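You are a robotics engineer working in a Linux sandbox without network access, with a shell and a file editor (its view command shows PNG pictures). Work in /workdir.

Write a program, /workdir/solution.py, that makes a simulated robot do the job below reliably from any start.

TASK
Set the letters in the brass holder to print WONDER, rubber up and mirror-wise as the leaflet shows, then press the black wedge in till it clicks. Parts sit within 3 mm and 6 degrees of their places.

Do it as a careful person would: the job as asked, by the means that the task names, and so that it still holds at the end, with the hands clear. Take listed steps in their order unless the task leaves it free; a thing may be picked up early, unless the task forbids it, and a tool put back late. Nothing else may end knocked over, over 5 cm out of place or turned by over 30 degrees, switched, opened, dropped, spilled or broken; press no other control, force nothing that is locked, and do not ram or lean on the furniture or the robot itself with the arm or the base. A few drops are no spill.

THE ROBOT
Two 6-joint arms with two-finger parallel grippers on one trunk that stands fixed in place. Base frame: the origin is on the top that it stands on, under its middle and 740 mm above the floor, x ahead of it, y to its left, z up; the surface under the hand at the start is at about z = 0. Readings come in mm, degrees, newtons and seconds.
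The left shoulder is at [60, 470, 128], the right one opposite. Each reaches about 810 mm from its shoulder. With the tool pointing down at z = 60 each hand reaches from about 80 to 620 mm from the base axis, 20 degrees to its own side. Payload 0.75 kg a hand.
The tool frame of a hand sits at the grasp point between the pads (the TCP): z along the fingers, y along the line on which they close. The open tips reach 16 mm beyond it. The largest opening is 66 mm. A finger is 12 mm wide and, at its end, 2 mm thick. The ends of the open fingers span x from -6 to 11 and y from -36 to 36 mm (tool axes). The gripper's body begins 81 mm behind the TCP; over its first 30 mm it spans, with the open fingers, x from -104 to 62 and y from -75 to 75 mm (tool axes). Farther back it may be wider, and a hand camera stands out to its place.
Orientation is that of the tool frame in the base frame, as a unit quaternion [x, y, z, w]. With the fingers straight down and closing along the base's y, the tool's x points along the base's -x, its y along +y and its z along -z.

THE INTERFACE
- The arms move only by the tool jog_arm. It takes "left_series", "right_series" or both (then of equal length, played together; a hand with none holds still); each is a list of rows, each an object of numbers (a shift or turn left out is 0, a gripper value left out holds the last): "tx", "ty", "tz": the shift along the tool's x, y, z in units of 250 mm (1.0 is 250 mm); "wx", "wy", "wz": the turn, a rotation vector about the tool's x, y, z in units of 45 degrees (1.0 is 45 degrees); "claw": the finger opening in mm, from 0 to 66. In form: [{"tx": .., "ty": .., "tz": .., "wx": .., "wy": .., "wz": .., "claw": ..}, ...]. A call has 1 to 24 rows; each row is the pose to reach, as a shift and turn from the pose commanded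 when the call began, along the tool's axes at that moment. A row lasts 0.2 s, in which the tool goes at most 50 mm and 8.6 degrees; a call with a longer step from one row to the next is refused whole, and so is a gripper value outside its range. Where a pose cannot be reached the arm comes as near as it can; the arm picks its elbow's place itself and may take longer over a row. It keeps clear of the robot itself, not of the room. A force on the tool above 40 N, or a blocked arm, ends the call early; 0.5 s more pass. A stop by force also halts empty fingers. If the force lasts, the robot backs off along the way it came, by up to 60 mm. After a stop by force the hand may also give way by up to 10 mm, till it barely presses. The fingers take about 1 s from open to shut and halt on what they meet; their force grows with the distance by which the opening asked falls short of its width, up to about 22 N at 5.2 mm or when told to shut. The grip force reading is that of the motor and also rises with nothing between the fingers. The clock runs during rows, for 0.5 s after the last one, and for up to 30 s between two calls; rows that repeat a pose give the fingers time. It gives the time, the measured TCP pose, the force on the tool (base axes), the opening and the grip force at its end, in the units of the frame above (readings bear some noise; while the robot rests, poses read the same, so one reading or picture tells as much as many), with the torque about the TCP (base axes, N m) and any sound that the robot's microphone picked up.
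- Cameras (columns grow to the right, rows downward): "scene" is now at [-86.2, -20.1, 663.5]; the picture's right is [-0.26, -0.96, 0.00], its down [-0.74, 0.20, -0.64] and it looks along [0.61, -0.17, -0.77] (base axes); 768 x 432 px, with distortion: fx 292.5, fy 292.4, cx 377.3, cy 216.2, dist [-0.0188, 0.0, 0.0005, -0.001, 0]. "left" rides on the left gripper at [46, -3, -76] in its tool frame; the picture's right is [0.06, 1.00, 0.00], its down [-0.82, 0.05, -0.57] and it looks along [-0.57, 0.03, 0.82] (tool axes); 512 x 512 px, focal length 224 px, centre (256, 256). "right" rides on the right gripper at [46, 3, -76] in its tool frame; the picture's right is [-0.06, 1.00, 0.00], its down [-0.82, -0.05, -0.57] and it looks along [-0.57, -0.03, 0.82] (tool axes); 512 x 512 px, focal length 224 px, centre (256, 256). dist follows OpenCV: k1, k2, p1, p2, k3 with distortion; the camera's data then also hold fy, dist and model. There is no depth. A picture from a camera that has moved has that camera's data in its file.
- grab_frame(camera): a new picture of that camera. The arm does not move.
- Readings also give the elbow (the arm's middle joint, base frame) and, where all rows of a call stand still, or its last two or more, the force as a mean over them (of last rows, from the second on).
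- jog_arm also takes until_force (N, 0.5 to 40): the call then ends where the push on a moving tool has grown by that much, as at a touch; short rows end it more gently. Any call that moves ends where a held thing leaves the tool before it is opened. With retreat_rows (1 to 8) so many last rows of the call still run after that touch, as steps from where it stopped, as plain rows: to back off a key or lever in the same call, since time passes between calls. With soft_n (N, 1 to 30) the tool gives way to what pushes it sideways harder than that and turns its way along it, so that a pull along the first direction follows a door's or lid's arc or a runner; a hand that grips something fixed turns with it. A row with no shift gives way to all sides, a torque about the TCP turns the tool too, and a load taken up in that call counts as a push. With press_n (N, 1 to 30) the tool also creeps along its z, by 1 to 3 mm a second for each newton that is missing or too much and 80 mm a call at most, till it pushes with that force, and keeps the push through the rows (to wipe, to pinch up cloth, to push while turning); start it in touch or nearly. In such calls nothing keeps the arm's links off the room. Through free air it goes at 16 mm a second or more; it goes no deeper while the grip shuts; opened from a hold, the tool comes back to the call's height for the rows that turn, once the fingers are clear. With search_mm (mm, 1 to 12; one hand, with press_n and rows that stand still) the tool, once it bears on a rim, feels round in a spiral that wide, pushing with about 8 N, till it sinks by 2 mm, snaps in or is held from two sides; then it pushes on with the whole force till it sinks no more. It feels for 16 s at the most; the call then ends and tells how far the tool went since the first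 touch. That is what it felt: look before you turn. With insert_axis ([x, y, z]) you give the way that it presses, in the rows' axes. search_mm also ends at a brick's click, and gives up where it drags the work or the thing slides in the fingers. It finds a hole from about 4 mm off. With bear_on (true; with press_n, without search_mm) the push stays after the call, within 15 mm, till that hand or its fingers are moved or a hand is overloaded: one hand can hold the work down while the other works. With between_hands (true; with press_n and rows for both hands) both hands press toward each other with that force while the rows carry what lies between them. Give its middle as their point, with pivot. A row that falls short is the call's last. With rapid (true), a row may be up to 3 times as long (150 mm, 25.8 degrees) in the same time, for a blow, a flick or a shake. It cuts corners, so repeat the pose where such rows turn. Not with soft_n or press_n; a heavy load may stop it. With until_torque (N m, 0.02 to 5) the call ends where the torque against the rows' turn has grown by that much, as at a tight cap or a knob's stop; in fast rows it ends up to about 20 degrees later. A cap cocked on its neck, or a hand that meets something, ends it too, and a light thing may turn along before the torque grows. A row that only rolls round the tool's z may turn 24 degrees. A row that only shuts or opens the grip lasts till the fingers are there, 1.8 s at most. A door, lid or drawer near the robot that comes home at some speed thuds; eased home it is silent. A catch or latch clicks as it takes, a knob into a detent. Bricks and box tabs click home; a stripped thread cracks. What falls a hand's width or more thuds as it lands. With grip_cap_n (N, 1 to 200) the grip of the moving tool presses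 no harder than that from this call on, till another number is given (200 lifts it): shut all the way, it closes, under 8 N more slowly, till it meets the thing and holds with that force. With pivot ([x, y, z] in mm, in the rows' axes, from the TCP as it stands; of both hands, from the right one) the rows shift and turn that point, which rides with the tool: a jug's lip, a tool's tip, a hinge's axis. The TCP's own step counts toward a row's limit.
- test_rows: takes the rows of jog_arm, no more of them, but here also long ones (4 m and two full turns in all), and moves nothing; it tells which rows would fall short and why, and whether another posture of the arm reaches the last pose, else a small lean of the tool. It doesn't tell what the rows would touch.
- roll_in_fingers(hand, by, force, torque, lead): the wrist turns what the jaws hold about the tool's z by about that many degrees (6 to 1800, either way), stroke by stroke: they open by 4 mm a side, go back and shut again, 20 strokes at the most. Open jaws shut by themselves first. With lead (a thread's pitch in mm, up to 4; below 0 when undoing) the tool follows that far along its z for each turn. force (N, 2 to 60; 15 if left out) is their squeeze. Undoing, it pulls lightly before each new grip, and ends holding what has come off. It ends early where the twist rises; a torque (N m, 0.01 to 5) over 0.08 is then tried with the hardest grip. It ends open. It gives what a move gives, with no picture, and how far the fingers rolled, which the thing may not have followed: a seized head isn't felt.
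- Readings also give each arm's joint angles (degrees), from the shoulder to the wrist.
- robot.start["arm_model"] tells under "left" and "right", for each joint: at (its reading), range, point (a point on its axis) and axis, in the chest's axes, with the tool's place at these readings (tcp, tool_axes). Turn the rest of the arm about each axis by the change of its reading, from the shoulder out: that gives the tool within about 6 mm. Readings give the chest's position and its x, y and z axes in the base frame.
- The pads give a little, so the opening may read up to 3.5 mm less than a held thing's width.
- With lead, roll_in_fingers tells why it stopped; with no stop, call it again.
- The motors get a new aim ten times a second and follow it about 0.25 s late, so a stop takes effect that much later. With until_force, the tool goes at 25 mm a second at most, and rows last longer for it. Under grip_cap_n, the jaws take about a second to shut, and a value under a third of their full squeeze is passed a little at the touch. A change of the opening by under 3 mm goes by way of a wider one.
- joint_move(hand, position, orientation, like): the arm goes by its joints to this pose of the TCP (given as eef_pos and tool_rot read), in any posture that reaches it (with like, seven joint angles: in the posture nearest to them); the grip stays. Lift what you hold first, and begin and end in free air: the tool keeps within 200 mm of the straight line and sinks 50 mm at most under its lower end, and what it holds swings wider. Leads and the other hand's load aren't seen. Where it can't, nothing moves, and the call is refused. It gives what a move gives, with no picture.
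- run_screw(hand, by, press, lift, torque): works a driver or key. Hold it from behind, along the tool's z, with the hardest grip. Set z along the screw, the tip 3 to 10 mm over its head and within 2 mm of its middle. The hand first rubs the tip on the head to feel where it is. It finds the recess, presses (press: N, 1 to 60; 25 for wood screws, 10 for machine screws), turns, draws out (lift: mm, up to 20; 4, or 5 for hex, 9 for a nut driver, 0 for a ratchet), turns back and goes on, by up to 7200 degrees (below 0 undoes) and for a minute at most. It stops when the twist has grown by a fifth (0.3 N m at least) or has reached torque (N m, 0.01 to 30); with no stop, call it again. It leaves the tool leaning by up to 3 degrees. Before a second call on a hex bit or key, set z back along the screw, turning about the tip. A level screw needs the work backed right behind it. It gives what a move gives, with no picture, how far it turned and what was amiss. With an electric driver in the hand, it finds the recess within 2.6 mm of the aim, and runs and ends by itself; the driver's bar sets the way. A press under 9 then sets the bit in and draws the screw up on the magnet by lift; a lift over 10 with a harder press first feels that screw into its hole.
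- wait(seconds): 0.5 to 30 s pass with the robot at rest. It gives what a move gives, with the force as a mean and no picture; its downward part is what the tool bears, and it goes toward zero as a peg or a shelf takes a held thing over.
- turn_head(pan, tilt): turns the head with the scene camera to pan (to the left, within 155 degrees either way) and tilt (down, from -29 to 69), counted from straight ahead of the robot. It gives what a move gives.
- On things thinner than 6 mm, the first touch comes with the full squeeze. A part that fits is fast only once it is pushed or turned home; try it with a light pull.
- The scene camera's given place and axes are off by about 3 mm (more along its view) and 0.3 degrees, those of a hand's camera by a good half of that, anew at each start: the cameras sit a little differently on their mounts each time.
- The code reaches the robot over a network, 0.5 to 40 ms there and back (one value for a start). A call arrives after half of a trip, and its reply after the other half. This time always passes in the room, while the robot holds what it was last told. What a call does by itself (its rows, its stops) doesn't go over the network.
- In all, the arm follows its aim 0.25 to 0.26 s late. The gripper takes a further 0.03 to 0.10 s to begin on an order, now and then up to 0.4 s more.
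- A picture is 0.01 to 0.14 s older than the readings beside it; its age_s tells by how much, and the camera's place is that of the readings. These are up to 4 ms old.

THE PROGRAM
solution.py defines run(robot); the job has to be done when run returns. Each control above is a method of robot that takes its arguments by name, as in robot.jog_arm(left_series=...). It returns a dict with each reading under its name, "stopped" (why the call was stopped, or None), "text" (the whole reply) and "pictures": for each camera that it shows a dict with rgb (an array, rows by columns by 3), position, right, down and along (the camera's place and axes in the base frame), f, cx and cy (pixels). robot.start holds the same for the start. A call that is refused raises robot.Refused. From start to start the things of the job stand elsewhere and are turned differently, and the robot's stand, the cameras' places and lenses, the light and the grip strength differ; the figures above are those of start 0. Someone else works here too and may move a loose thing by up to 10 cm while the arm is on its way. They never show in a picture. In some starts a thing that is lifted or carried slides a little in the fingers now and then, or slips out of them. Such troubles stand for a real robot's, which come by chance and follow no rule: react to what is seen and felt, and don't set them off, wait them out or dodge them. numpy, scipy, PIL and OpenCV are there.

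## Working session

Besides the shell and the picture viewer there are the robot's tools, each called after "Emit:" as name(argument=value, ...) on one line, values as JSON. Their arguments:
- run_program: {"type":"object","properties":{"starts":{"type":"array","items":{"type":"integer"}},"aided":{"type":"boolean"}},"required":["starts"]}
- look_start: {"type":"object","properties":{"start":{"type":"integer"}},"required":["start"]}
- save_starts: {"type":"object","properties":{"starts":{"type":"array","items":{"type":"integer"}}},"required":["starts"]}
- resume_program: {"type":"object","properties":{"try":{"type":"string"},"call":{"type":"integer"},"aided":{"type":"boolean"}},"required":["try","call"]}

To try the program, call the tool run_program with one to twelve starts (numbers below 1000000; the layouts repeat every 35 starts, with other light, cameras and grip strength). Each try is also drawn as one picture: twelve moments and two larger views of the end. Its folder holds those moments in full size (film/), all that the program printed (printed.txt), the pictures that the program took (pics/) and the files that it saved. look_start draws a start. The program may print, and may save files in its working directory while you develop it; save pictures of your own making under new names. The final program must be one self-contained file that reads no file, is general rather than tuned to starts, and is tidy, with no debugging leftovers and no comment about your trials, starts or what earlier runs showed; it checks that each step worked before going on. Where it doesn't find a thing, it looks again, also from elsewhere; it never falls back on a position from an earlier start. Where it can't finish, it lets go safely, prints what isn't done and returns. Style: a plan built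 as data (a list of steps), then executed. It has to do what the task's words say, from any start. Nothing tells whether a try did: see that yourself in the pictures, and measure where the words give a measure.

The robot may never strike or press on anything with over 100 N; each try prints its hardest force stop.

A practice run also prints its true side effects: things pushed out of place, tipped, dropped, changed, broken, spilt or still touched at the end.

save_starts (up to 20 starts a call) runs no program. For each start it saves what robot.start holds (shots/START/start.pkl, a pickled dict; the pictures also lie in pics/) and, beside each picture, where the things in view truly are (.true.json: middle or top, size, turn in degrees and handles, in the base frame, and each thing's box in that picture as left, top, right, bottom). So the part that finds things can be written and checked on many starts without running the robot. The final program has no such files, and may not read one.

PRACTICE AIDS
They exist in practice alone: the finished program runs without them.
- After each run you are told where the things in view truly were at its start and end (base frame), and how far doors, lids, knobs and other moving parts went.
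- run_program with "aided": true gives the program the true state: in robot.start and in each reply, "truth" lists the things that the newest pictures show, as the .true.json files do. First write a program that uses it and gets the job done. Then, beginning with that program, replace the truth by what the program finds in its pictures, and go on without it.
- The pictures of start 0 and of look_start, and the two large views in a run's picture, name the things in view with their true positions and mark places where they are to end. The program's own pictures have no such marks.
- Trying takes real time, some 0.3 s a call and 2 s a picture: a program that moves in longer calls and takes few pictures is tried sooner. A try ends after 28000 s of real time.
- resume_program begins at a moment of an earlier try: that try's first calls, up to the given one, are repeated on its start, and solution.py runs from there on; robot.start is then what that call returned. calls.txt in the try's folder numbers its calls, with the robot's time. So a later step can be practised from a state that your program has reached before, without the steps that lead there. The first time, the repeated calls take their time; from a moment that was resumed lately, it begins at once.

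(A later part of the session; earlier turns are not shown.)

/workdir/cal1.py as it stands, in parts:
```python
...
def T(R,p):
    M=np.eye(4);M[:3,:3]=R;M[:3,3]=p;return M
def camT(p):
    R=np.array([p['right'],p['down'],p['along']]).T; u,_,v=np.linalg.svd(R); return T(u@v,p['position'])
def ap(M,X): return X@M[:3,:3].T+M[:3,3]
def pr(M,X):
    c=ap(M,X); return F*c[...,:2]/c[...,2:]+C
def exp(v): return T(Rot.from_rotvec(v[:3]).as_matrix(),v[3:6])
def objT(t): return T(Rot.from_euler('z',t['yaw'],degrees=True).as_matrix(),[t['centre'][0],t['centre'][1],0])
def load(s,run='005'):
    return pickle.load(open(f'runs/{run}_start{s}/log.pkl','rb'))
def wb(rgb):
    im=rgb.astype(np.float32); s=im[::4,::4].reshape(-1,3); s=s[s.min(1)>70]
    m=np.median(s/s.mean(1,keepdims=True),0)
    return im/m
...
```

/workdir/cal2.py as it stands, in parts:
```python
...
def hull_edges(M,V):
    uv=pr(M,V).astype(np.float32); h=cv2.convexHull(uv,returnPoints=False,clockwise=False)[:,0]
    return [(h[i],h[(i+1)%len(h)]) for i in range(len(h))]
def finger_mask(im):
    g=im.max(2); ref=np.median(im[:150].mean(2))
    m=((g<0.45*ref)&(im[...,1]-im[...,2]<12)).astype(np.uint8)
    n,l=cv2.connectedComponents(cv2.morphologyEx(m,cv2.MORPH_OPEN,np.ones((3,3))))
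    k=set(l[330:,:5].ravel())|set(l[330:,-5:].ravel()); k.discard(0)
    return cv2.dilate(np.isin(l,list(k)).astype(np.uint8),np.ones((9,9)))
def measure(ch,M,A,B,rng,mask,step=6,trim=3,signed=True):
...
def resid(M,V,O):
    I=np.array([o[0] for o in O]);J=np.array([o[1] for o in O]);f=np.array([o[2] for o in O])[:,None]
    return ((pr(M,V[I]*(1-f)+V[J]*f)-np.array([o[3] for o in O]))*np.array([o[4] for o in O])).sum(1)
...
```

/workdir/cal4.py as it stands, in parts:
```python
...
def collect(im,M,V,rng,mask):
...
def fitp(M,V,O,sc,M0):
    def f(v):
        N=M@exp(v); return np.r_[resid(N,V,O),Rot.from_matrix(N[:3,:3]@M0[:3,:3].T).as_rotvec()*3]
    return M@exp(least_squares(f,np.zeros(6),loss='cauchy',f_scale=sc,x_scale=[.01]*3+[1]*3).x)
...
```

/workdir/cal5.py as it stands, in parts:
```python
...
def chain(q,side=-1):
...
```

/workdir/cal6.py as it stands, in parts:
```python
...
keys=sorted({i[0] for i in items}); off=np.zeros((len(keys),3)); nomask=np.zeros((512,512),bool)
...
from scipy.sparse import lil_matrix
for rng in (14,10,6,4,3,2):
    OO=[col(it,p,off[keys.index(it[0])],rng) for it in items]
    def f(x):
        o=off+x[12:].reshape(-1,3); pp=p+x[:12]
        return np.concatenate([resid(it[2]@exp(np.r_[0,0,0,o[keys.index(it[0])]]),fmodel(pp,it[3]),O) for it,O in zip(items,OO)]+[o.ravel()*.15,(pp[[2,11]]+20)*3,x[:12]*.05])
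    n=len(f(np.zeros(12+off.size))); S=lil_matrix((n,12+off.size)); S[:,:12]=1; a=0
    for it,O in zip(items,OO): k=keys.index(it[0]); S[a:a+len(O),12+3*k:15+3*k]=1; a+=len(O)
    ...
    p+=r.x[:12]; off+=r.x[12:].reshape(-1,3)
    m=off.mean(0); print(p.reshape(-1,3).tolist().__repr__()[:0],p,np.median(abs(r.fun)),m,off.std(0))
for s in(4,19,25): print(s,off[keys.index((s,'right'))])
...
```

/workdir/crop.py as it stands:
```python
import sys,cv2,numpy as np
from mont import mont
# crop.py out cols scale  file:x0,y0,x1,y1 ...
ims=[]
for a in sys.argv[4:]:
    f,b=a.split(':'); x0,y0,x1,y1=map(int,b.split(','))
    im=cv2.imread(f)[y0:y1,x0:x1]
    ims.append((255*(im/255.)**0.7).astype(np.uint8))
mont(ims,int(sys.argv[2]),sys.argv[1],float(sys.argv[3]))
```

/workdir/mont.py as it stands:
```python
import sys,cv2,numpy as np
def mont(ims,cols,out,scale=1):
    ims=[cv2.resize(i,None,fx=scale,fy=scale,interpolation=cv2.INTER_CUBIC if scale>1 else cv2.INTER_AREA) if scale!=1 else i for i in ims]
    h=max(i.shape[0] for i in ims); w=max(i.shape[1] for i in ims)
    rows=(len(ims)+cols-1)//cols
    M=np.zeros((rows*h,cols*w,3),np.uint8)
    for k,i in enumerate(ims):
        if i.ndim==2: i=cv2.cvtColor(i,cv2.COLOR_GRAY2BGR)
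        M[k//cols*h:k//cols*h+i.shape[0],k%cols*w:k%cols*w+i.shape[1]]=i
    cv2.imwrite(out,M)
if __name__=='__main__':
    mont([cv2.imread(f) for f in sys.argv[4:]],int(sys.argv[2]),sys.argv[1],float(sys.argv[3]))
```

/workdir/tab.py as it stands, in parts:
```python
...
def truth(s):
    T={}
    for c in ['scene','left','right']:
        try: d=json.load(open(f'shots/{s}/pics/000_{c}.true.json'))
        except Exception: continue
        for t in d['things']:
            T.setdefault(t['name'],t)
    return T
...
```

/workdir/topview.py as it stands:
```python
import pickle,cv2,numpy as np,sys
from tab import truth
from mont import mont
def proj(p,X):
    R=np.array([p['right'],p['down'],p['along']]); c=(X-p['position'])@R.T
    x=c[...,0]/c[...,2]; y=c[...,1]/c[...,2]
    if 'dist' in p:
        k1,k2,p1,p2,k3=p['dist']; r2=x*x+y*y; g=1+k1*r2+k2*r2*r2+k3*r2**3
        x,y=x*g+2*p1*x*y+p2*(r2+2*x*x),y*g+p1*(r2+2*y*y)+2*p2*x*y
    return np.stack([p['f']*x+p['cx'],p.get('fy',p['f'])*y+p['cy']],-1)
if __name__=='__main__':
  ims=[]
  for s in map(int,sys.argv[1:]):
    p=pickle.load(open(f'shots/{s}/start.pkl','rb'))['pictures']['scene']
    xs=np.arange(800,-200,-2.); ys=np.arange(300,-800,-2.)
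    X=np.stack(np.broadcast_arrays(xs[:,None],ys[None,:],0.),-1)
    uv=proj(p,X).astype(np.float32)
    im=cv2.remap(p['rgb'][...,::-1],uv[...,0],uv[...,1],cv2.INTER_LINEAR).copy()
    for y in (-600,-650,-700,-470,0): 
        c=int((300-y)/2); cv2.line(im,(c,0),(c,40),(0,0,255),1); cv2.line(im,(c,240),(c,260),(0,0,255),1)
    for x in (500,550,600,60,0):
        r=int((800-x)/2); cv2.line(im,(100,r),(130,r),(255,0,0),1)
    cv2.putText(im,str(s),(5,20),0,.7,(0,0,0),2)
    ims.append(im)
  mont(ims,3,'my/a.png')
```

```bash
cd /workdir; python3 - <<'E'
s=open('cal6.py').read()
a=s.index('    n=len(f('); b=s.index('    m=off.mean(0)')
s=s[:a]+'''    own=np.concatenate([[keys.index(it[0])]*len(O) for it,O in zip(items,OO)]); n=len(own)
    for _ in range(3):
        x=np.zeros(12+off.size); r0=f(x); J=np.zeros((len(r0),len(x)))
        for k in range(12): y=x.copy(); y[k]=1e-3; J[:,k]=(f(y)-r0)/1e-3
        for k in range(3):
            y=x.copy(); y[12+k::3]=1e-3; d=(f(y)-r0)/1e-3
            J[np.arange(n),12+3*own+k]=d[:n]
        J[n+np.arange(off.size),12+np.arange(off.size)]=.15
        w=np.ones(len(r0)); w[:n]=1/(1+(r0[:n]/(rng/5))**2)
        x=-np.linalg.solve(J.T@(J*w[:,None]),J.T@(w*r0)); p+=x[:12]; off+=x[12:].reshape(-1,3)
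    class r: fun=r0[:n]
'''+s[b:]
s=s.replace('(14,10,6,4,3,2)','(14,10,6,4,3,2,2)')
open('cal6.py','w').write(s)
E
time python3 cal6.py
```

```text
 [ 16.09  24.49 -20.96   7.97   0.22  20.63  -3.57   0.68  16.27 -15.17   3.3  -19.45] 0.32063013532416595 [ 0.    0.23 -2.38] [1.6  1.17 2.3 ]
 [ 15.76  17.43 -20.15   8.32   0.14  18.78  -1.56  -0.    17.69 -15.28   3.76 -19.97] 0.20692492792276562 [ 0.    0.28 -0.66] [1.54 1.2  2.46]
 [ 15.35  19.   -19.99   8.22   0.41  18.01  -1.44  -0.13  16.57 -14.9    3.64 -20.  ] 0.15908624052514125 [0.   0.29 0.07] [1.57 1.22 2.47]
 [ 15.32  19.23 -20.     8.2    0.44  18.16  -1.39  -0.16  16.53 -14.75   3.57 -20.  ] 0.15384589099817803 [ 0.   0.3 -0. ] [1.59 1.23 2.49]
 [ 15.29  19.3  -20.     8.18   0.47  18.19  -1.34  -0.18  16.43 -14.65   3.53 -20.  ] 0.14761547325742858 [0.   0.3  0.01] [1.6  1.24 2.49]
 [ 15.27  19.37 -20.     8.16   0.49  18.26  -1.3   -0.21  16.36 -14.54   3.47 -20.  ] 0.13916239109901213 [0.  0.3 0. ] [1.6  1.24 2.48]
 [ 15.29  19.31 -20.     8.17   0.48  18.24  -1.29  -0.22  16.34 -14.5    3.45 -20.  ] 0.1373333289607914 [ 0.   0.3 -0. ] [1.6  1.24 2.48]
4 [-0.86  2.86  0.26]
19 [ 1.93  0.55 -4.68]
25 [1.24 1.11 2.84]
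[-0.46  0.07  0.6 ] [ 0.46  0.53 -0.6 ]
[ 46.25  -2.69 -75.37] [0.49 0.55 0.17] [ 46.42   3.08 -75.37]
true mount [1.5  1.1  2.92] [1.25 1.01 1.73]
real	0m6.111s
user	0m8.091s
sys	0m0.277s
```

View /workdir/my/a.png

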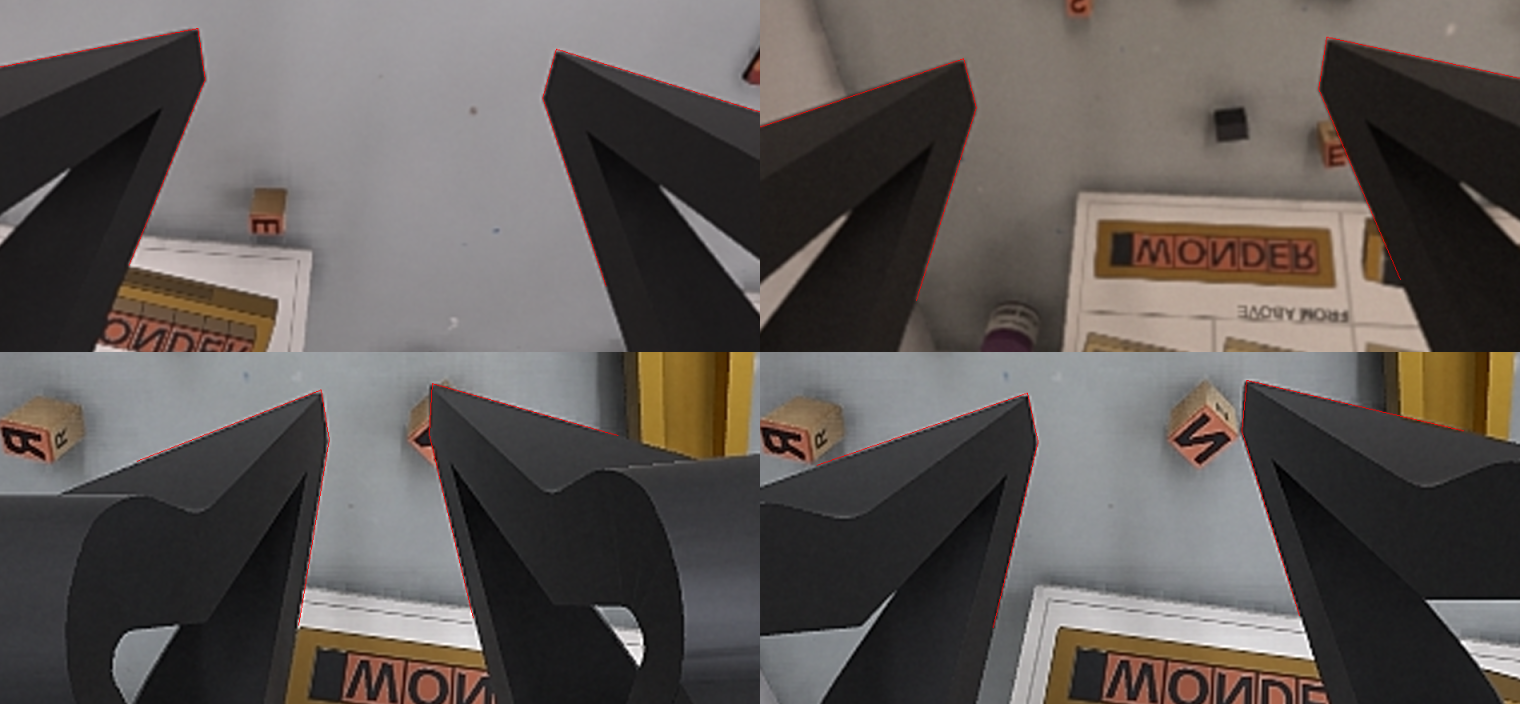

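```bash
cd /workdir
cat > cal7.py <<'E'
from cal2 import *
from cal5 import chain
def model(p):
    w,d,h,zt,wb_,db=p
    return np.array([[sx*a/2,sy*b/2,z] for a,b,z in((wb_,db,0),(w,d,zt),(w,d,h)) for sx in(-1,1) for sy in(-1,1)])
p=np.array([14,22,28,10,8,22.]); D=[]; nomask=np.zeros((512,512),bool)
rots={4:[1.2,-.71,-.71,-3.74,1.01,-2.87],25:[1.6,-.85,-.85,-1.78,3.36,1.4]}
def col(im,M,V,rng,mask):
    return [(i,j)+m for i,j in hull_edges(M,V) for m in measure(-im.mean(2),M,V[i],V[j],rng,mask,trim=1.5,step=4)]
for s in(4,25):
    for e in load(s):
        tt=[t for t in e['truth'] if 'wedge' in t['name']]
        if not tt: continue
        t=tt[0]; Cr=camT(e['pic']); tcp=np.array(e['read']['right_eef_pos']); dR=Rot.from_rotvec(chain(e['read']['right_joint angles'])[0].T@rots[s],degrees=True).as_matrix()
        Ct=T(dR,tcp-dR@tcp)@Cr; M=np.linalg.inv(Ct)@objT(t); c=ap(M,np.array([0,0,14.])); q=pr(M,np.array([0,0,14.]))
        if not(40<c[2]<170 and 30<q[0]<480 and 30<q[1]<330): continue
        im=wb(e['pic']['rgb']); mask=finger_mask(im)
        n,l,st,ce=cv2.connectedComponentsWithStats(((im.max(2)<.45*np.median(im[:150]))&(mask==0)).astype(np.uint8))
        dd=np.linalg.norm(ce-q,axis=1)+1e3*(st[:,4]<300); dd[0]=1e9; k=dd.argmin()
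        if dd[k]>25 or (cv2.dilate((l==k).astype(np.uint8),np.ones((5,5)))&mask).any(): continue
        M[:2,3]+=(ce[k]-q)*c[2]/F; D.append([im,mask,M,M.copy(),e])
print(len(D))
for rng in(6,4,3,2,2):
    OO=[col(d[0],d[2],model(p),rng,d[1]) for d in D]
    def f(x):
        V=model(p+x[:6]); o=[]
        for k,(d,O) in enumerate(zip(D,OO)):
            N=d[2]@exp(x[6+6*k:12+6*k]); o+=[resid(N,V,O),(Rot.from_matrix(N[:3,:3]@d[3][:3,:3].T).as_rotvec(degrees=True))*.3]
        return np.concatenate(o+[[(p[1]+x[1]-22)*.3]]*100)
    r=least_squares(f,np.zeros(6+6*len(D)),loss='cauchy',f_scale=rng/4,x_scale='jac',max_nfev=25); p+=r.x[:6]
    for k,d in enumerate(D): d[2]=d[2]@exp(r.x[6+6*k:12+6*k])
    print(p,np.median(abs(r.fun[:-100])))
G=pickle.load(open('my/glyphs.pkl','rb'))
# letter A from the start pictures
import cal4,json
G['a']=[]
for s in range(35):
    tt=[t for t in json.load(open(f'shots/{s}/pics/000_left.true.json'))['things'] if t['name']=='letter a stamp']
    if not tt: continue
    pic=pickle.load(open(f'shots/{s}/start.pkl','rb'))['pictures']['left']; im=wb(pic['rgb']); M=np.linalg.inv(camT(pic))@objT(tt[0])
    red=cv2.GaussianBlur(im[...,0]-1.4*im[...,1]+.4*im[...,2],(0,0),1)/(cv2.GaussianBlur(im.mean(2),(0,0),1)+20)
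    n,l,st,ce=cv2.connectedComponentsWithStats(cv2.morphologyEx((red>.13).astype(np.uint8),cv2.MORPH_CLOSE,np.ones((5,5))))
    q=pr(M,np.array([0,0,29.])); dd=np.linalg.norm(ce-q,axis=1)+1e3*(st[:,4]<100); dd[0]=1e9; k=dd.argmin()
    if dd[k]>30 or q[1]>180 or q[1]<20: continue
    M[:2,3]+=(st[k,:2]+st[k,2:4]/2-.5-q)*ap(M,np.array([0,0,29.]))[2]/F; M0=M; V=cal4.model(23,[22,26.8,29.35,0])
    for rng in(4,3,2,2): M=cal4.fitp(M,V,cal4.collect(im,M,V,rng,nomask),rng/5,M0)
    X=np.stack(np.broadcast_arrays(np.linspace(-.5,.5,96)[None]*23,np.linspace(11,-11,96)[:,None],31.),-1); uv=pr(M,X).astype(np.float32)
    G['a'].append(cv2.remap(im,uv[...,0],uv[...,1],cv2.INTER_CUBIC))
print(len(G['a']))
rows=['']*16
for c in 'wonderas':
    g=np.median([x[...,0]/np.percentile(x[...,0],85) for x in G[c]],0); lo=np.percentile(g,12); hi=np.percentile(g[8:-8,8:-8],85); ink=(g<(lo+hi)/2).astype(np.float32); ink[:3]=ink[-3:]=0; ink[:,:3]=ink[:,-3:]=0
    m=cv2.resize(ink,(16,16),interpolation=cv2.INTER_AREA)
    if c in 'on': m=(m+m[::-1,::-1])/2
    for i in range(16): rows[i]+=''.join('.-+#'[int(round(v*3))] for v in m[i])+' '
print('\n'.join(rows)); open('my/glyphtext.txt','w').write('\n'.join(r.rstrip() for r in rows))
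E
python3 cal7.py; python3 crop.py my/a.png 1 3 runs/004_start0/pics/035_right.png:200,150,310,250
```

```text
7
[14.01 21.99 27.96  9.56  8.02 22.01] 1.0940920532267693
[14.01 21.99 27.96  9.54  8.02 22.01] 0.9204542833298337
[13.81 22.   25.48  5.41  6.55 23.33] 0.06361106618153761
[13.86 22.   26.25  6.    5.56 22.94] 0.05178338342861315
[13.93 22.   28.34  8.32  7.19 21.8 ] 0.04855990519235213
15
................ ................ ................ ................ ................ ................ ................ ................ 
................ ......--+-...... ..--........--.. ................ ................ ................ ................ ......----...... 
.+#-...##-...##. ....+######+.... .-##-.....+###-. ....-+########-. ..-###########.. ....+#########-. ......+##+...... ....+######+-... 
.+#+..-##+..-##. ...#####+###+... .+##-....-####+. ...+####++####-. ..-###########.. ...+####+#####+. .....-####...... ...####++####+.. 
.-##..+###..+#+. ..+##+...-+##+.. .+##+....#####+. ..+###-...-###-. .........-+###.. ..-###+...-###+. .....+####+..... ...+##....####.. 
..##-.+###..+#-. .-##+......+##-. .+##+...+#####+. ..###......###-. ...........###.. ..-###.....+##+. .....##-+##..... ..........+##+.. 
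..##-.####-.##-. .+##-......-##+. .+##+..-######+. .-##+......###-. ..........+###.. ..-###-...-###+. ....+##.-##-.... ......--+####-.. 
..+#+-####+-##.. .+##-......-##+. .+##+.-###-+##+. .+##+......###-. ...++++++#####.. ...+###+++####-. ....##+..+#+.... ....-+######-... 
..+##########+.. .+##-......-##+. .+##+-###-.+##+. .+##+......###-. ...+##########.. ....+#########-. ...-##-..-##.... ...+#####+-..... 
..-####+-####+.. .+##-......-##+. .+######-..+##+. .+##+......###-. ........--####.. ....-###+++###-. ...+###++###+... ..-###+......... 
...####-.####-.. .-##+......+##-. .+#####+...+##+. .-###-.....###-. ...........###.. ....+##+...+##-. ..-##########... ..+###......-... 
...+###..+###... ..+##+-...+##+.. .+#####....+##+. ..+###+-..-###-. ..........+###.. ...-###....+##-. ..+##-....+##-.. ..+###-...-###.. 
...+##+..-###... ...+###+#####... .+####-....-##+. ...+#####+####-. ..++++++++####.. ...###-....-##-. ..##+......##+.. ...+#########-.. 
...-##+..-##+... ....+######+.... .-###+.....-##-. ....-+########-. ..############.. ..+##-.....-##-. .-##-......+##.. ....+######+-... 
....--....--.... ......-+--...... ..--........--.. ................ ...-----------.. ................ ................ ........--...... 
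................ ................ ................ ................ ................ ................ ................ ................ 
```

View /workdir/my/a.png

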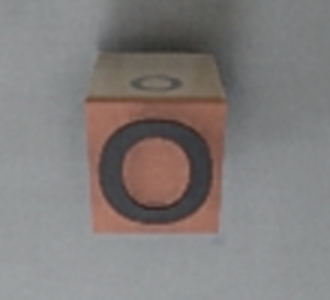

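```bash
cd /workdir; mkdir -p parts; cat > parts/p1.py <<'E'
"""Set the rubber letters of WONDER into the brass holder and lock them with the wedge.

Lengths are in mm, angles in degrees, poses are 4 x 4 matrices in the base frame.  A piece's own
frame has its origin under its foot, z up and x along the line of type.  The holder's x points to
the end that takes the wedge, so a piece that is set has the holder's axes.
"""
import itertools
from collections import namedtuple

import cv2
import numpy as np
from scipy.ndimage import gaussian_filter1d
from scipy.spatial.transform import Rotation

# ------------------------------------------------------------------------------------- the things

WEDGE = "wedge"
ROW = ("R", "E", "D", "N", "O", "W", WEDGE)      # from the holder's plain end, as in the leaflet
WIDTH = {"W": 27.0, "O": 21.6, "N": 19.7, "D": 18.0, "E": 14.9, "R": 16.2, "A": 23.0, "S": 13.6,
         WEDGE: 14.0}
TWO_WAY = ("O", "N", WEDGE)                      # the same after half a turn
DEPTH = 22.0
WOOD_TOP, RUBBER_TOP, GLYPH_TOP = 26.8, 29.35, 31.0
WEDGE_TOP, WEDGE_TAPER, WEDGE_FOOT = 28.0, 8.0, 7.5
HOLDER_LENGTH, HOLDER_WIDTH, RIM, FLOOR = 154.0, 39.1, 23.0, 11.0
CHANNEL_END, MARK_START = 66.7, 50.0

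GLYPH_ART = """
@GLYPHS@
"""
GLYPHS = {letter: np.array([[".-+#".index(c) / 3 for c in line.split()[i]]
                            for line in GLYPH_ART.strip().splitlines()], np.float32)
          for i, letter in enumerate("WONDERAS")}


def height(name):
    return WEDGE_TOP if name == WEDGE else GLYPH_TOP


def slot(name):
    """Where the middle of a piece belongs along the holder."""
    before = ROW[:ROW.index(name)]
    return -CHANNEL_END + sum(WIDTH[n] + 0.25 for n in before) + 0.2 + WIDTH[name] / 2


class Trouble(Exception):
    """A step did not come out as it should."""


# ------------------------------------------------------------------------------------------ poses

def pose(position=(0, 0, 0), rotation=None):
    matrix = np.eye(4)
    matrix[:3, 3] = position
    if rotation is not None:
        matrix[:3, :3] = rotation
    return matrix


def spin(vector):
    return Rotation.from_rotvec(vector, degrees=True).as_matrix()


def spin_of(rotation):
    return Rotation.from_matrix(rotation[:3, :3]).as_rotvec(degrees=True)


def shift(x=0.0, y=0.0, z=0.0):
    return pose((x, y, z))


def turn(x=0.0, y=0.0, z=0.0):
    return pose(rotation=spin((x, y, z)))


def upright(x, y, yaw, z=0.0):
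    return shift(x, y, z) @ turn(z=yaw)


def inverse(matrix):
    return pose(-matrix[:3, :3].T @ matrix[:3, 3], matrix[:3, :3].T)


def carry(matrix, points):
    return np.asarray(points) @ matrix[:3, :3].T + matrix[:3, 3]


def yaw_of(matrix):
    return np.degrees(np.arctan2(matrix[1, 0], matrix[0, 0]))


def lean_of(matrix):
    return np.degrees(np.arccos(np.clip(matrix[2, 2], -1, 1)))


def wrap(angle, period=360):
    return (angle + period / 2) % period - period / 2


def apart(a, b):
    """Level distance between two poses."""
    return np.hypot(*(a[:2, 3] - b[:2, 3]))


def between(a, b, part):
    return pose(a[:3, 3] + part * (b[:3, 3] - a[:3, 3]),
                a[:3, :3] @ spin(part * spin_of(inverse(a) @ b)))


# ------------------------------------------------------------------------------------- kinematics

SIDE = {"left": 1, "right": -1}
SHOULDER = {hand: np.array([60.0, 470.0 * side, 128.0]) for hand, side in SIDE.items()}
UPPER_ARM, FOREARM, HAND_LENGTH = np.array([59.55, 0.0, 300.0]), 300.0, 199.8
JOINT_RANGE = np.array([[-175, -104, 2, -175, -105, -175], [175, 70, 178, 175, 126, 175]])
FLANGE = np.array([[0.0, 0.0, 1.0], [0.0, 1.0, 0.0], [-1.0, 0.0, 0.0]])
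DOWN = turn(y=180)                               # fingers down, the camera looking along +x
Chain = namedtuple("Chain", "tool axes points")


def forward(hand, joints):
    """The tool's pose, and each joint's axis and place.  Both arms count as the right one."""
    links = ((2, (0, 0, 0)), (1, UPPER_ARM), (1, (FOREARM, 0, 0)), (0, (0, 0, 0)),
             (1, (0, 0, 0)), (0, (HAND_LENGTH, 0, 0)))
    place, rotation, axes, points = SHOULDER[hand], np.eye(3), [], []
    for angle, (axis, link) in zip(np.subtract(joints, (0, 0, 90, 0, 0, 0)), links):
        axes.append(rotation[:, axis])
        points.append(place)
        rotation = rotation @ spin(np.eye(3)[axis] * angle)
        place = place + rotation @ link
    return Chain(pose(place, rotation @ FLANGE), np.array(axes), np.array(points))


def joints_for(hand, tool):
    """The joint angles for a tool pose; out of reach, those of the stretched arm."""
    wrist = tool[:3, 3] - HAND_LENGTH * tool[:3, 2] - SHOULDER[hand]
    span, upper = np.linalg.norm(wrist), np.linalg.norm(UPPER_ARM)
    cosines = ((upper ** 2 + span ** 2 - FOREARM ** 2) / (2 * upper * span),
               (upper ** 2 + FOREARM ** 2 - span ** 2) / (2 * upper * FOREARM))
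    at_shoulder, at_elbow = np.degrees(np.arccos(np.clip(cosines, -1, 1)))
    crook, swing, rise = np.degrees(np.arctan2((UPPER_ARM[0], wrist[1], wrist[2]),
                                               (UPPER_ARM[2], wrist[0], np.hypot(*wrist[:2]))))
    shoulder, elbow = 90 - rise - at_shoulder - crook, 180 - at_elbow + crook
    forearm = spin((0, 0, swing)) @ spin((0, shoulder + elbow - 90, 0))
    m = forearm.T @ tool[:3, :3] @ FLANGE.T
    wrist_joints = np.arctan2((m[1, 0], np.hypot(m[0, 1], m[0, 2]), m[0, 1]),
                              (-m[2, 0], m[0, 0], m[0, 2]))
    return np.r_[swing, shoulder, elbow, np.degrees(wrist_joints)]


E
cat > parts/p2.py <<'E'
# ----------------------------------------------------------------------------------------- vision

RED, YELLOW, DARK = range(3)                     # channels that set rubber, wood or brass, and
CHANNELS = np.array([[1, -1.4, 0.4], [0, 1, -1], [-1 / 3] * 3], np.float32)      # black apart
FINGER_OUTLINE = np.array([[15.3, 19.3, -20], [8.17, 0.48, 18.24], [-1.29, -0.22, 16.34],
                           [-14.5, 3.45, -20]])
Fit = namedtuple("Fit", "pose share count")      # share: of the edge points in view that were met


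class Solid:
    """Stacked rectangles (width, depth, z) of one colour; an open end adjoins another solid."""

    def __init__(self, channel, rings, bottom=True, top=True, seam=None):
        self.channel, self.seam = channel, seam
        self.corners = np.array([(sx * w / 2, sy * d / 2, z) for w, d, z in rings
                                 for sx, sy in ((1, -1), (1, 1), (-1, 1), (-1, -1))])
        last = len(self.corners) - 4
        self.faces = [(r + i, r + (i + 1) % 4, r + 4 + (i + 1) % 4, r + 4 + i)
                      for r in range(0, last, 4) for i in range(4)]
        self.faces += [(3, 2, 1, 0)] * bottom + [tuple(range(last, last + 4))] * top
        a, b, c = (self.corners[[face[i] for face in self.faces]] for i in range(3))
        self.normals = np.cross(b - a, c - b)
        self.offsets = (self.normals * a).sum(1)

    def outline(self, eye):
        """The edges round the faces that an eye sees, all running the same way."""
        edges = {(face[i], face[(i + 1) % 4]) for i in range(4)
                 for face in itertools.compress(self.faces, self.normals @ eye > self.offsets)}
        return [(self.corners[i], self.corners[j], self.channel) for i, j in sorted(edges)
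                if (j, i) not in edges
                and not self.corners[i, 2] == self.corners[j, 2] == self.seam]


class Shape:
    def __init__(self, *solids):
        self.solids = solids
        self.corners = np.vstack([solid.corners for solid in solids])
        self.middle = (self.corners.min(0) + self.corners.max(0)) / 2

    def outline(self, eye):
        return [edge for solid in self.solids for edge in solid.outline(eye)]


class Fingers:
    """The outline of both fingers in the tool's frame."""
    middle = np.zeros(3)

    def __init__(self, opening):
        one = FINGER_OUTLINE + (0, opening / 2, 0)
        self.sides = one, one * (1, -1, 1)

    def outline(self, _eye):
        return [(a, b, DARK) for line in (self.sides[0], self.sides[1][::-1])
                for a, b in zip(line, line[1:])]


def stamp_shape(width):
    return Shape(Solid(YELLOW, [(width, DEPTH, 0), (width, DEPTH, WOOD_TOP)], top=False,
                       seam=WOOD_TOP),
                 Solid(RED, [(width, DEPTH, WOOD_TOP), (width, DEPTH, RUBBER_TOP)], bottom=False))


SHAPES = {letter: stamp_shape(WIDTH[letter]) for letter in GLYPHS}
SHAPES[WEDGE] = Shape(Solid(DARK, [(WEDGE_FOOT, DEPTH, 0), (WIDTH[WEDGE], DEPTH, WEDGE_TAPER),
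                                   (WIDTH[WEDGE], DEPTH, WEDGE_TOP)]))
HOLDER = Shape(Solid(YELLOW, [(HOLDER_LENGTH, HOLDER_WIDTH, 1),
                              (HOLDER_LENGTH, HOLDER_WIDTH, RIM)]))


def remap(image, pixels):
    grid = np.float32(pixels).reshape(len(pixels), -1, 2)
    values = cv2.remap(image, grid, None, cv2.INTER_LINEAR, borderMode=cv2.BORDER_REPLICATE)
    return values.reshape(pixels.shape[:-1] + image.shape[2:])


def likeness(a, b):
    a, b = a - a.mean(), b - b.mean()
    return float((a * b).sum() / (np.linalg.norm(a) * np.linalg.norm(b) + 1e-9))


def camera_pose(picture):
    axes = np.array([picture["right"], picture["down"], picture["along"]]).T
    return pose(picture["position"], Rotation.from_matrix(axes).as_matrix())


class View:
    """A picture, balanced so that the table is a middle grey, and its camera's pose."""

    def __init__(self, picture, camera):
        self.camera = camera
        self.focal = np.array([picture["f"], picture.get("fy", picture["f"])])
        self.centre = np.array([picture["cx"], picture["cy"]]) - 0.5
        rgb = np.float32(picture["rgb"])
        if "dist" in picture:
            lens = np.eye(3)
            lens[[0, 1], [0, 1]], lens[:2, 2] = self.focal, self.centre
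            rgb = cv2.undistort(rgb, lens, np.array(picture["dist"], float))
        lit = rgb[::4, ::4].reshape(-1, 3)
        lit = lit[lit.min(1) > 0.55 * np.percentile(lit.min(1), 85)]
        tint = np.median(lit / lit.mean(1, keepdims=True), 0)
        self.rgb = np.float32(rgb * 140 / (tint * np.median(lit.mean(1))))
        self.channels = self.rgb @ CHANNELS.T
        soft = cv2.GaussianBlur(self.channels, (0, 0), 0.8)
        self.grey = -soft[..., DARK]
        self.redness = soft[..., RED] / (self.grey + 20)
        self.yellowness = soft[..., YELLOW] / (self.grey + 20)
        self.blind = np.ones(rgb.shape[:2], np.uint8)
        self.blind[5:-5, 5:-5] = 0

    def project(self, points):
        local = carry(inverse(self.camera), points)
        return self.focal * local[..., :2] / np.maximum(local[..., 2:], 5) + self.centre

    def drop(self, pixels, z):
        """The points at height z that these pixels show."""
        flat = (np.asarray(pixels, float) - self.centre) / self.focal
        rays = np.concatenate([flat, np.ones_like(flat[..., :1])], -1) @ self.camera[:3, :3].T
        eye = self.camera[:3, 3]
        return eye + rays * (z - eye[2]) / np.minimum(rays[..., 2:], -1e-3)

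    def cover(self, mask, points, margin=4):
        """Paint the outline of a convex thing into a mask."""
        hull = cv2.convexHull(np.int32(np.clip(self.project(points), -4000, 4000)))
        cv2.fillConvexPoly(mask, hull, 1)
        if margin:
            cv2.polylines(mask, [hull], True, 1, 2 * margin)
        return mask

    def hide_fingers(self, tool, opening):
        for side in Fingers(opening).sides:
            outer, tip, heel, inner = self.project(carry(tool, side))
            away = np.sign(outer[0] - tip[0]) * 600
            edge = np.int32([outer + (away, -70), outer, tip, heel, heel + 8 * (inner - heel),
                             outer + (away, 600)])
            cv2.fillPoly(self.blind, [edge], 1)
            cv2.polylines(self.blind, [edge], True, 1, 7)
        self.blind[470:] = 1

    def hidden(self, pixels, blind=None):
        blind = self.blind if blind is None else blind
        column, row = np.moveaxis(np.int32(np.clip(pixels + 0.5, 0, np.array(blind.shape[::-1]) - 1)),
                                  -1, 0)
        return blind[row, column] > 0

    def edge_points(self, shape, place, blind, spacing=5):
        """Points along the outline in view: in the shape's frame, their direction and channel."""
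        found = [np.zeros((0, 7))]
        for a, b, channel in shape.outline(carry(inverse(place), self.camera[:3, 3])):
            part = np.linspace(0, 1, 60)
            pixels = self.project(carry(place, a + np.outer(part, b - a)))
            run = np.r_[0, np.cumsum(np.minimum(np.hypot(*np.diff(pixels, axis=0).T), 30))]
            count = int((run[-1] - 4) / spacing)
            if count > 0:
                part = np.interp(2 + (np.arange(count) + 0.5) * (run[-1] - 4) / count, run, part)
                way = np.r_[(b - a) / np.linalg.norm(b - a), channel]
                found.append(np.c_[a + np.outer(part, b - a), np.tile(way, (count, 1))])
        found = np.vstack(found)
        found = found[~self.hidden(self.project(carry(place, found[:, :3])), blind)]
        return found[:, :3], found[:, 3:6], np.int32(found[:, 6])

    def find_edges(self, place, points, ways, channels, reach):
        """Seek each edge across its line, where its channel falls off toward the outside."""
        pixels = self.project(carry(place, points))
        along = self.project(carry(place, points + 0.1 * ways)) - pixels
        along /= np.linalg.norm(along, axis=1, keepdims=True) + 1e-9
        outward = along[:, ::-1] * (-1, 1)
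        steps = np.arange(-reach - 2, reach + 2.01, 0.25)
        grid = (pixels[:, None, None] + steps[:, None, None] * outward[:, None, None]
                + np.arange(-2, 3)[:, None] * along[:, None, None])
        index = np.arange(len(points))
        profile = remap(self.channels, grid).mean(2)[index, :, channels]
        fall = -4 * gaussian_filter1d(profile, 2.4, axis=1, order=1)[:, 7:-7]
        steps, middle = steps[8:-8], fall[:, 1:-1]
        peaks = np.where((middle > fall[:, :-2]) & (middle >= fall[:, 2:]), middle, 0)
        best = np.argmax(peaks * np.exp(-0.5 * (steps / reach) ** 2), 1)
        a, b, c = (fall[index, best + i] for i in range(3))
        offset = steps[best] + 0.125 * (a - c) / np.minimum(a - 2 * b + c, -1e-6)
        clear = peaks[index, best] > np.where(channels == DARK, 7, 3)
        return pixels + np.where(clear, offset, 0)[:, None] * outward, outward, clear

    def fit(self, shape, guess, spread, reaches=(6, 4, 3, 2, 2), blind=None):
        """Lay a shape's outline on the picture's edges.

        spread tells how far the guess may be off: turns about, then shifts along its own axes.
        """
        def moved(change):
            rotation = spin(change[:3])
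            return guess @ pose(shape.middle + change[3:] - rotation @ shape.middle, rotation)

        change, firmness = np.zeros(6), np.diag(np.power(spread, -2.0))
        for reach in reaches:
            points, ways, channels = self.edge_points(shape, moved(change), blind)
            if len(points) < 4:
                return Fit(guess, 0.0, 0)
            edges, outward, clear = self.find_edges(moved(change), points, ways, channels, reach)

            def misses(change):
                return ((self.project(carry(moved(change), points)) - edges) * outward).sum(1)

            slopes = np.array([misses(change + 0.01 * step) - misses(change - 0.01 * step)
                               for step in np.eye(6)]).T / 0.02
            for scale in (reach / 2, reach / 3, reach / 4):
                miss = misses(change)
                weighed = slopes.T * clear / (1 + (miss / scale) ** 2) ** 2 / (0.2 * reach) ** 2
                change = change - np.linalg.solve(weighed @ slopes + firmness,
                                                  weighed @ miss + firmness @ change)
        met = clear & (abs(misses(change)) < 1.0)
        return Fit(moved(change), met.mean(), int(met.sum()))

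    def best_outline(self, shape, guess, moves, colour, blind=None, gap=2.5):
        """Of the guess moved in these ways, that with the colour inside and none outside."""
        points, ways, _ = self.edge_points(shape, guess, np.zeros_like(self.blind), spacing=7)
        if not len(points):
            return guess, 0.0
        places = moves @ guess
        ends = np.einsum("nij,kpj->knpi", places[:, :3, :3], np.array([points, points + ways]))
        pixels, ahead = self.project(ends + places[:, None, :3, 3])
        outward = (ahead - pixels)[..., ::-1] * (-1, 1)
        outward *= gap / (np.linalg.norm(outward, axis=-1, keepdims=True) + 1e-9)
        seen = ~self.hidden(pixels, blind)
        step = remap(colour, pixels - outward) - remap(colour, pixels + outward)
        score = (step * seen).sum(1) / (seen.sum(1) + 0.15 * len(points))
        return places[np.argmax(score)], score.max()

    def blobs(self, mask, least):
        """The pixels of each connected patch of a mask."""
        count, labels, stats, _ = cv2.connectedComponentsWithStats(np.uint8(mask))
        return [np.argwhere(labels[y:y + h, x:x + w] == i)[:, ::-1] + (x, y)
                for i, (x, y, w, h, area) in enumerate(stats) if i and area >= least]

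    def face(self, place, width, z=GLYPH_TOP - 0.3):
        """The ink on a stamp's top, laid out like the glyphs."""
        ticks = (np.arange(16) - 7.5) / 16
        points = np.stack(np.broadcast_arrays(ticks * width, -ticks[:, None] * DEPTH, z), -1)
        pixels = self.project(carry(place, points))
        return -remap(self.rgb[..., 0].copy(), pixels)[1:-1, 1:-1]

    def reads(self, letter, place):
        return likeness(self.face(place, WIDTH[letter]), GLYPHS[letter][1:-1, 1:-1])

    def label(self, letter, place):
        """How much better index letters show on the y sides of a stamp than on its x sides."""
        eye, marks = carry(inverse(place), self.camera[:3, 3]), 0.0
        for axis, sign in ((1, 1), (0, -1)):
            half = (WIDTH[letter], DEPTH)[axis] / 2
            slant = (abs(eye[axis]) - half) / np.linalg.norm(eye)
            if slant > 0.15:
                points = np.zeros((15, 15, 3))
                points[..., axis] = np.sign(eye[axis]) * half
                points[..., 1 - axis] = np.linspace(-5, 5, 15)
                points[..., 2] = np.linspace(9, 22, 15)[:, None]
                wood = remap(self.grey, self.project(carry(place, points)))
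                marks += sign * (wood.std(1).mean() / wood.mean() - 0.04)
        return marks

    def rubber_tops(self, z):
        """Guesses at the pose of each red top: (pose, extent along x, extent along y)."""
        red = cv2.morphologyEx(np.uint8(self.redness > 0.15), cv2.MORPH_CLOSE, np.ones((5, 5)))
        for pixels in self.blobs(red, 60):
            points = self.drop(pixels, z + RUBBER_TOP - 0.6)
            (x, y), (a, b), yaw = cv2.minAreaRect(np.float32(points[:, :2]))
            if 10 < min(a, b) and max(a, b) < 38 and self.hidden(pixels).mean() < 0.15:
                yield upright(x, y, yaw, z), a, b

    def read_stamp(self, top, a, b, tilt):
        """Which letter a red top shows: (letter, fit), or None."""
        guesses = []
        for quarter, letter in itertools.product(range(4), GLYPHS):
            if quarter < 2 or letter not in TWO_WAY:
                place, (along, across) = top @ turn(z=90 * quarter), ((a, b), (b, a))[quarter % 2]
                misfit = abs(np.log(along / across * DEPTH / WIDTH[letter]))
                guesses.append((self.reads(letter, place) - misfit, letter, place))
        results = []
        for _, letter, place in sorted(guesses, key=lambda guess: -guess[0])[:4]:
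            fit = self.fit(SHAPES[letter], place, (tilt, tilt, 6, 4, 4, 6), (4, 3, 2, 2))
            match = self.reads(letter, fit.pose)
            if match > 0.68 and fit.share > 0.55:
                hint = np.clip(self.label(letter, fit.pose), -0.05, 0.05) * (letter == "O")
                results.append((match + 0.2 * fit.share + hint, letter, fit))
        return max(results, key=lambda result: result[0])[1:] if results else None


E
cat > build.py <<'E'
import glob
s=''.join(open(f).read() for f in sorted(glob.glob('/workdir/parts/p*.py')))
s=s.replace('@GLYPHS@',open('/workdir/my/glyphtext.txt').read())
open('/workdir/core.py','w').write(s.rstrip()+'\n')
E
cat > t1.py <<'E'
from core import *
import pickle,time,collections
np.set_printoptions(suppress=True,precision=2,linewidth=170)
for h in SIDE:
    q=np.array([20,10,100,15,70,-120.]); print(joints_for(h,forward(h,q).tool))
res=collections.defaultdict(list); t0=time.time(); n=0
for s in (4,19,25):
    L=pickle.load(open(f'runs/005_start{s}/log.pkl','rb')); mount=None
    for k,e in enumerate(L):
        r=e['read']; tool=pose(r['right_eef_pos'],Rotation.from_quat(r['right_tool_rot']).as_matrix())
        v=View(e['pic'],camera_pose(e['pic']))
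        if mount is None or e['tag']=='claw':
            f=v.fit(Fingers(r['right_grip_width']),tool,(.1,.1,.1,3,3,4),(14,10,6,4,3,2,2)); d=inverse(tool)@f.pose
            if r['right_grip_width']>45: print(s,d[:3,3],f.share,f.count)
            if mount is None: mount=d
        v.camera=tool@inverse(mount)@inverse(tool)@v.camera
        v.hide_fingers(tool,r['right_grip_width']); n+=1
        TT=[t for t in L[0]['truth']+e['truth'] if 'stamp' in t['name']]
        for top,a,b in v.rubber_tops(0):
            eye=v.camera[:3,3]; ang=np.degrees(np.arctan2(apart(top,v.camera),eye[2]-29))
            if ang>58 or top[0,3]>500: continue
            got=v.read_stamp(top,a,b,3)
            t=min(TT,key=lambda t:np.hypot(t['centre'][0]-top[0,3],t['centre'][1]-top[1,3])); c=t['name'][7].upper(); dist=np.hypot(t['centre'][0]-top[0,3],t['centre'][1]-top[1,3])
            if got is None: print('none',s,k,c,round(ang),round(dist),v.project(top[:3,3]+[0,0,29]),round(a),round(b)); continue
            l,f=got; dy=wrap(yaw_of(f.pose)-t['yaw'],180 if l in TWO_WAY else 360)
            if l!=c or abs(dy)>12: print('WRONG',s,k,c,l,dy,round(ang),round(dist),f.share,v.reads(l,f.pose))
            else: res[c].append((v.reads(l,f.pose),f.share,v.label(l,f.pose),ang, v.reads(l,f.pose@turn(z=90)),v.reads(l,f.pose@turn(z=180))))
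for c in res: a=np.array(res[c]); print(c,len(a),a.min(0),np.median(a,0),(a[:,0]-a[:,4]).min().round(3),(a[:,0]-a[:,5]).min().round(3))
print((time.time()-t0)/n)
E
python3 build.py; python3 t1.py
```

```text
[  20.   10.  100.   15.   70. -120.]
[  20.   10.  100.   15.   70. -120.]
4 [-0.21  1.59  0.18] 0.9012345679012346 73
none 4 1 N 19 168 [163.56  41.44] 21 15
none 4 1 N 23 83 [307.86 192.87] 21 17
none 4 1 S 51 28 [238.36 319.01] 26 22
none 4 2 N 38 82 [262.29 264.54] 22 18
none 4 3 E 51 23 [204.96 315.75] 24 14
none 4 3 D 57 14 [346.35 333.39] 25 24
none 4 3 R 57 18 [282.51 343.44] 22 23
none 4 5 N 25 170 [361.15 150.36] 20 15
none 4 7 N 30 167 [266.77 233.84] 20 15
none 4 8 N 41 166 [212.24 275.63] 20 16
none 4 9 D 17 3 [177.31  32.37] 20 17
none 4 11 D 49 8 [300.65 306.96] 19 28
none 4 18 O 10 10 [256.86  25.96] 12 26
none 4 19 R 13 9 [215.58  30.75] 17 16
WRONG 4 21 S S 174.81269802963288 46 14 1.0 0.7502163648605347
WRONG 4 22 S S 173.70096395602553 33 14 1.0 0.8811708688735962
none 4 25 R 53 14 [292.83 323.94] 20 23
none 4 27 A 58 13 [211.66 348.86] 29 29
none 4 29 W 28 2 [257.86 223.67] 23 34
4 [-0.87  2.78  0.43] 1.0 81
WRONG 4 41 S S 174.06893069617888 23 17 1.0 0.879692554473877
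4 [-0.9   2.76  0.31] 0.9868421052631579 75
WRONG 4 42 S S 174.19625033742608 23 17 1.0 0.8969260454177856
WRONG 4 43 S S 174.36743201649352 23 18 1.0 0.8857724070549011
WRONG 4 44 S S 174.3829846628351 23 18 1.0 0.8967337608337402
WRONG 4 45 S S 174.48089782365616 23 18 1.0 0.8917244672775269
WRONG 4 46 S S 174.22343255065488 23 18 1.0 0.8861309885978699
WRONG 4 47 S S 174.16727154537546 23 18 1.0 0.8876874446868896
19 [ 1.24 -0.65 -3.96] 1.0 86
none 19 0 S 51 5 [263.31 320.04] 27 23
none 19 1 S 28 62 [245.26 225.3 ] 15 21
none 19 3 S 31 7 [77.99 44.31] 21 22
none 19 4 S 26 9 [114.43  23.2 ] 12 26
none 19 6 S 42 152 [240.32 281.88] 12 19
none 19 7 S 13 66 [311.91  62.26] 33 21
none 19 7 R 55 13 [349.07 320.24] 20 23
none 19 12 N 53 11 [196.73 309.9 ] 23 27
none 19 13 E 28 5 [223.73 233.76] 22 21
none 19 17 A 55 3 [305.41 312.52] 27 23
none 19 18 N 58 7 [ 19.5  193.26] 28 16
none 19 21 E 53 7 [346.26 306.29] 17 24
none 19 24 E 49 8 [246.74 293.97] 30 22
none 19 26 E 56 9 [191.91 232.46] 25 13
19 [ 1.57  0.76 -3.9 ] 0.9534883720930233 82
none 19 39 R 55 18 [327.04 246.55] 15 24
19 [ 1.82  0.65 -4.31] 0.9382716049382716 76
25 [0.63 0.42 2.74] 0.935064935064935 72
none 25 1 O 23 62 [155.65 129.52] 10 21
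none 25 5 O 35 10 [473.26  11.15] 23 24
none 25 7 N 26 14 [384.77  19.52] 20 15
none 25 8 O 53 9 [249.7  327.18] 26 23
none 25 18 A 53 16 [167.76 323.55] 33 15
none 25 19 A 34 11 [30.7  40.51] 26 15
none 25 25 E 47 10 [ 11.88 160.77] 19 20
WRONG 25 29 S S 179.30505610492816 28 7 1.0 0.8049436807632446
none 25 29 R 50 8 [318.62 294.99] 23 18
25 [1.18 1.06 2.8 ] 0.935064935064935 72
WRONG 25 33 S S 178.9821765411358 27 13 1.0 0.8612709641456604
25 [1.17 1.05 2.75] 0.9315068493150684 68
WRONG 25 34 S S 179.31793474192784 27 13 1.0 0.8561931252479553
WRONG 25 35 S S 179.3364037578554 27 13 1.0 0.8604736924171448
WRONG 25 36 S S 179.02583212921195 27 13 1.0 0.8625847101211548
WRONG 25 37 S S 179.3989675717387 27 13 1.0 0.8716473579406738
WRONG 25 38 S S 179.33754291264137 27 13 1.0 0.8623735308647156
WRONG 25 39 S S 179.16888569157737 27 13 1.0 0.8705722093582153
N 37 [ 0.74  0.77 -0.03  8.78 -0.23  0.74] [ 0.85  1.    0.05 27.32 -0.06  0.85] 0.782 -0.0
E 20 [ 0.69  0.72  0.   17.51 -0.41  0.07] [ 0.81  0.91  0.03 31.85 -0.25  0.23] 0.82 0.397
O 26 [ 0.73  0.89  0.   14.86  0.68  0.73] [ 0.83  0.97  0.05 27.45  0.83  0.83] -0.008 -0.0
R 18 [ 0.71  0.81  0.01 21.28  0.05 -0.22] [ 0.83  1.    0.04 30.8   0.1  -0.03] 0.571 0.704
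D 12 [ 0.8   0.77  0.01 21.22  0.42  0.58] [ 0.87  0.93  0.04 28.66  0.49  0.63] 0.268 0.152
S 11 [ 0.7   0.85  0.   15.23 -0.3   0.61] [ 0.88  1.    0.02 21.78 -0.2   0.81] 0.752 0.008
A 4 [ 0.73  0.91  0.   38.36  0.34  0.03] [ 0.8   0.96  0.04 43.35  0.36  0.1 ] 0.359 0.632
W 4 [ 0.75  0.88  0.03 25.36  0.08 -0.13] [ 0.91  0.92  0.05 30.08  0.11 -0.08] 0.662 0.882
0.05500076244126505
```

```bash
cd /workdir; cat > t2.py <<'E'
from core import *
import pickle
from mont import mont
ims=[]
for s,k,u,w in ((4,29,257,223),(4,9,177,32),(4,11,300,306),(19,3,78,44),(19,0,263,320),(25,7,384,20),(25,19,31,40),(25,29,318,295)):
    e=pickle.load(open(f'runs/005_start{s}/log.pkl','rb'))[k]; v=View(e['pic'],camera_pose(e['pic']))
    c=lambda a:cv2.getRectSubPix(np.float32(a),(90,90),(u,w))
    ims.append(np.vstack([np.uint8(np.clip(c(v.rgb),0,255))[...,::-1],cv2.cvtColor(np.uint8(np.clip(c(v.redness)*500,0,255)),8),cv2.cvtColor(np.uint8(c(v.redness)>.15)*255,8)]))
    print(np.percentile(c(v.redness),[90,99]).round(2),end=' ')
mont(ims,8,'my/a.png',2)
E
python3 t2.py
```

```text
[0.42 0.47] [0.43 0.45] [0.1  0.41] [0.39 0.46] [0.1  0.44] [0.37 0.45] [0.45 0.46] [0.09 0.4 ] 
```

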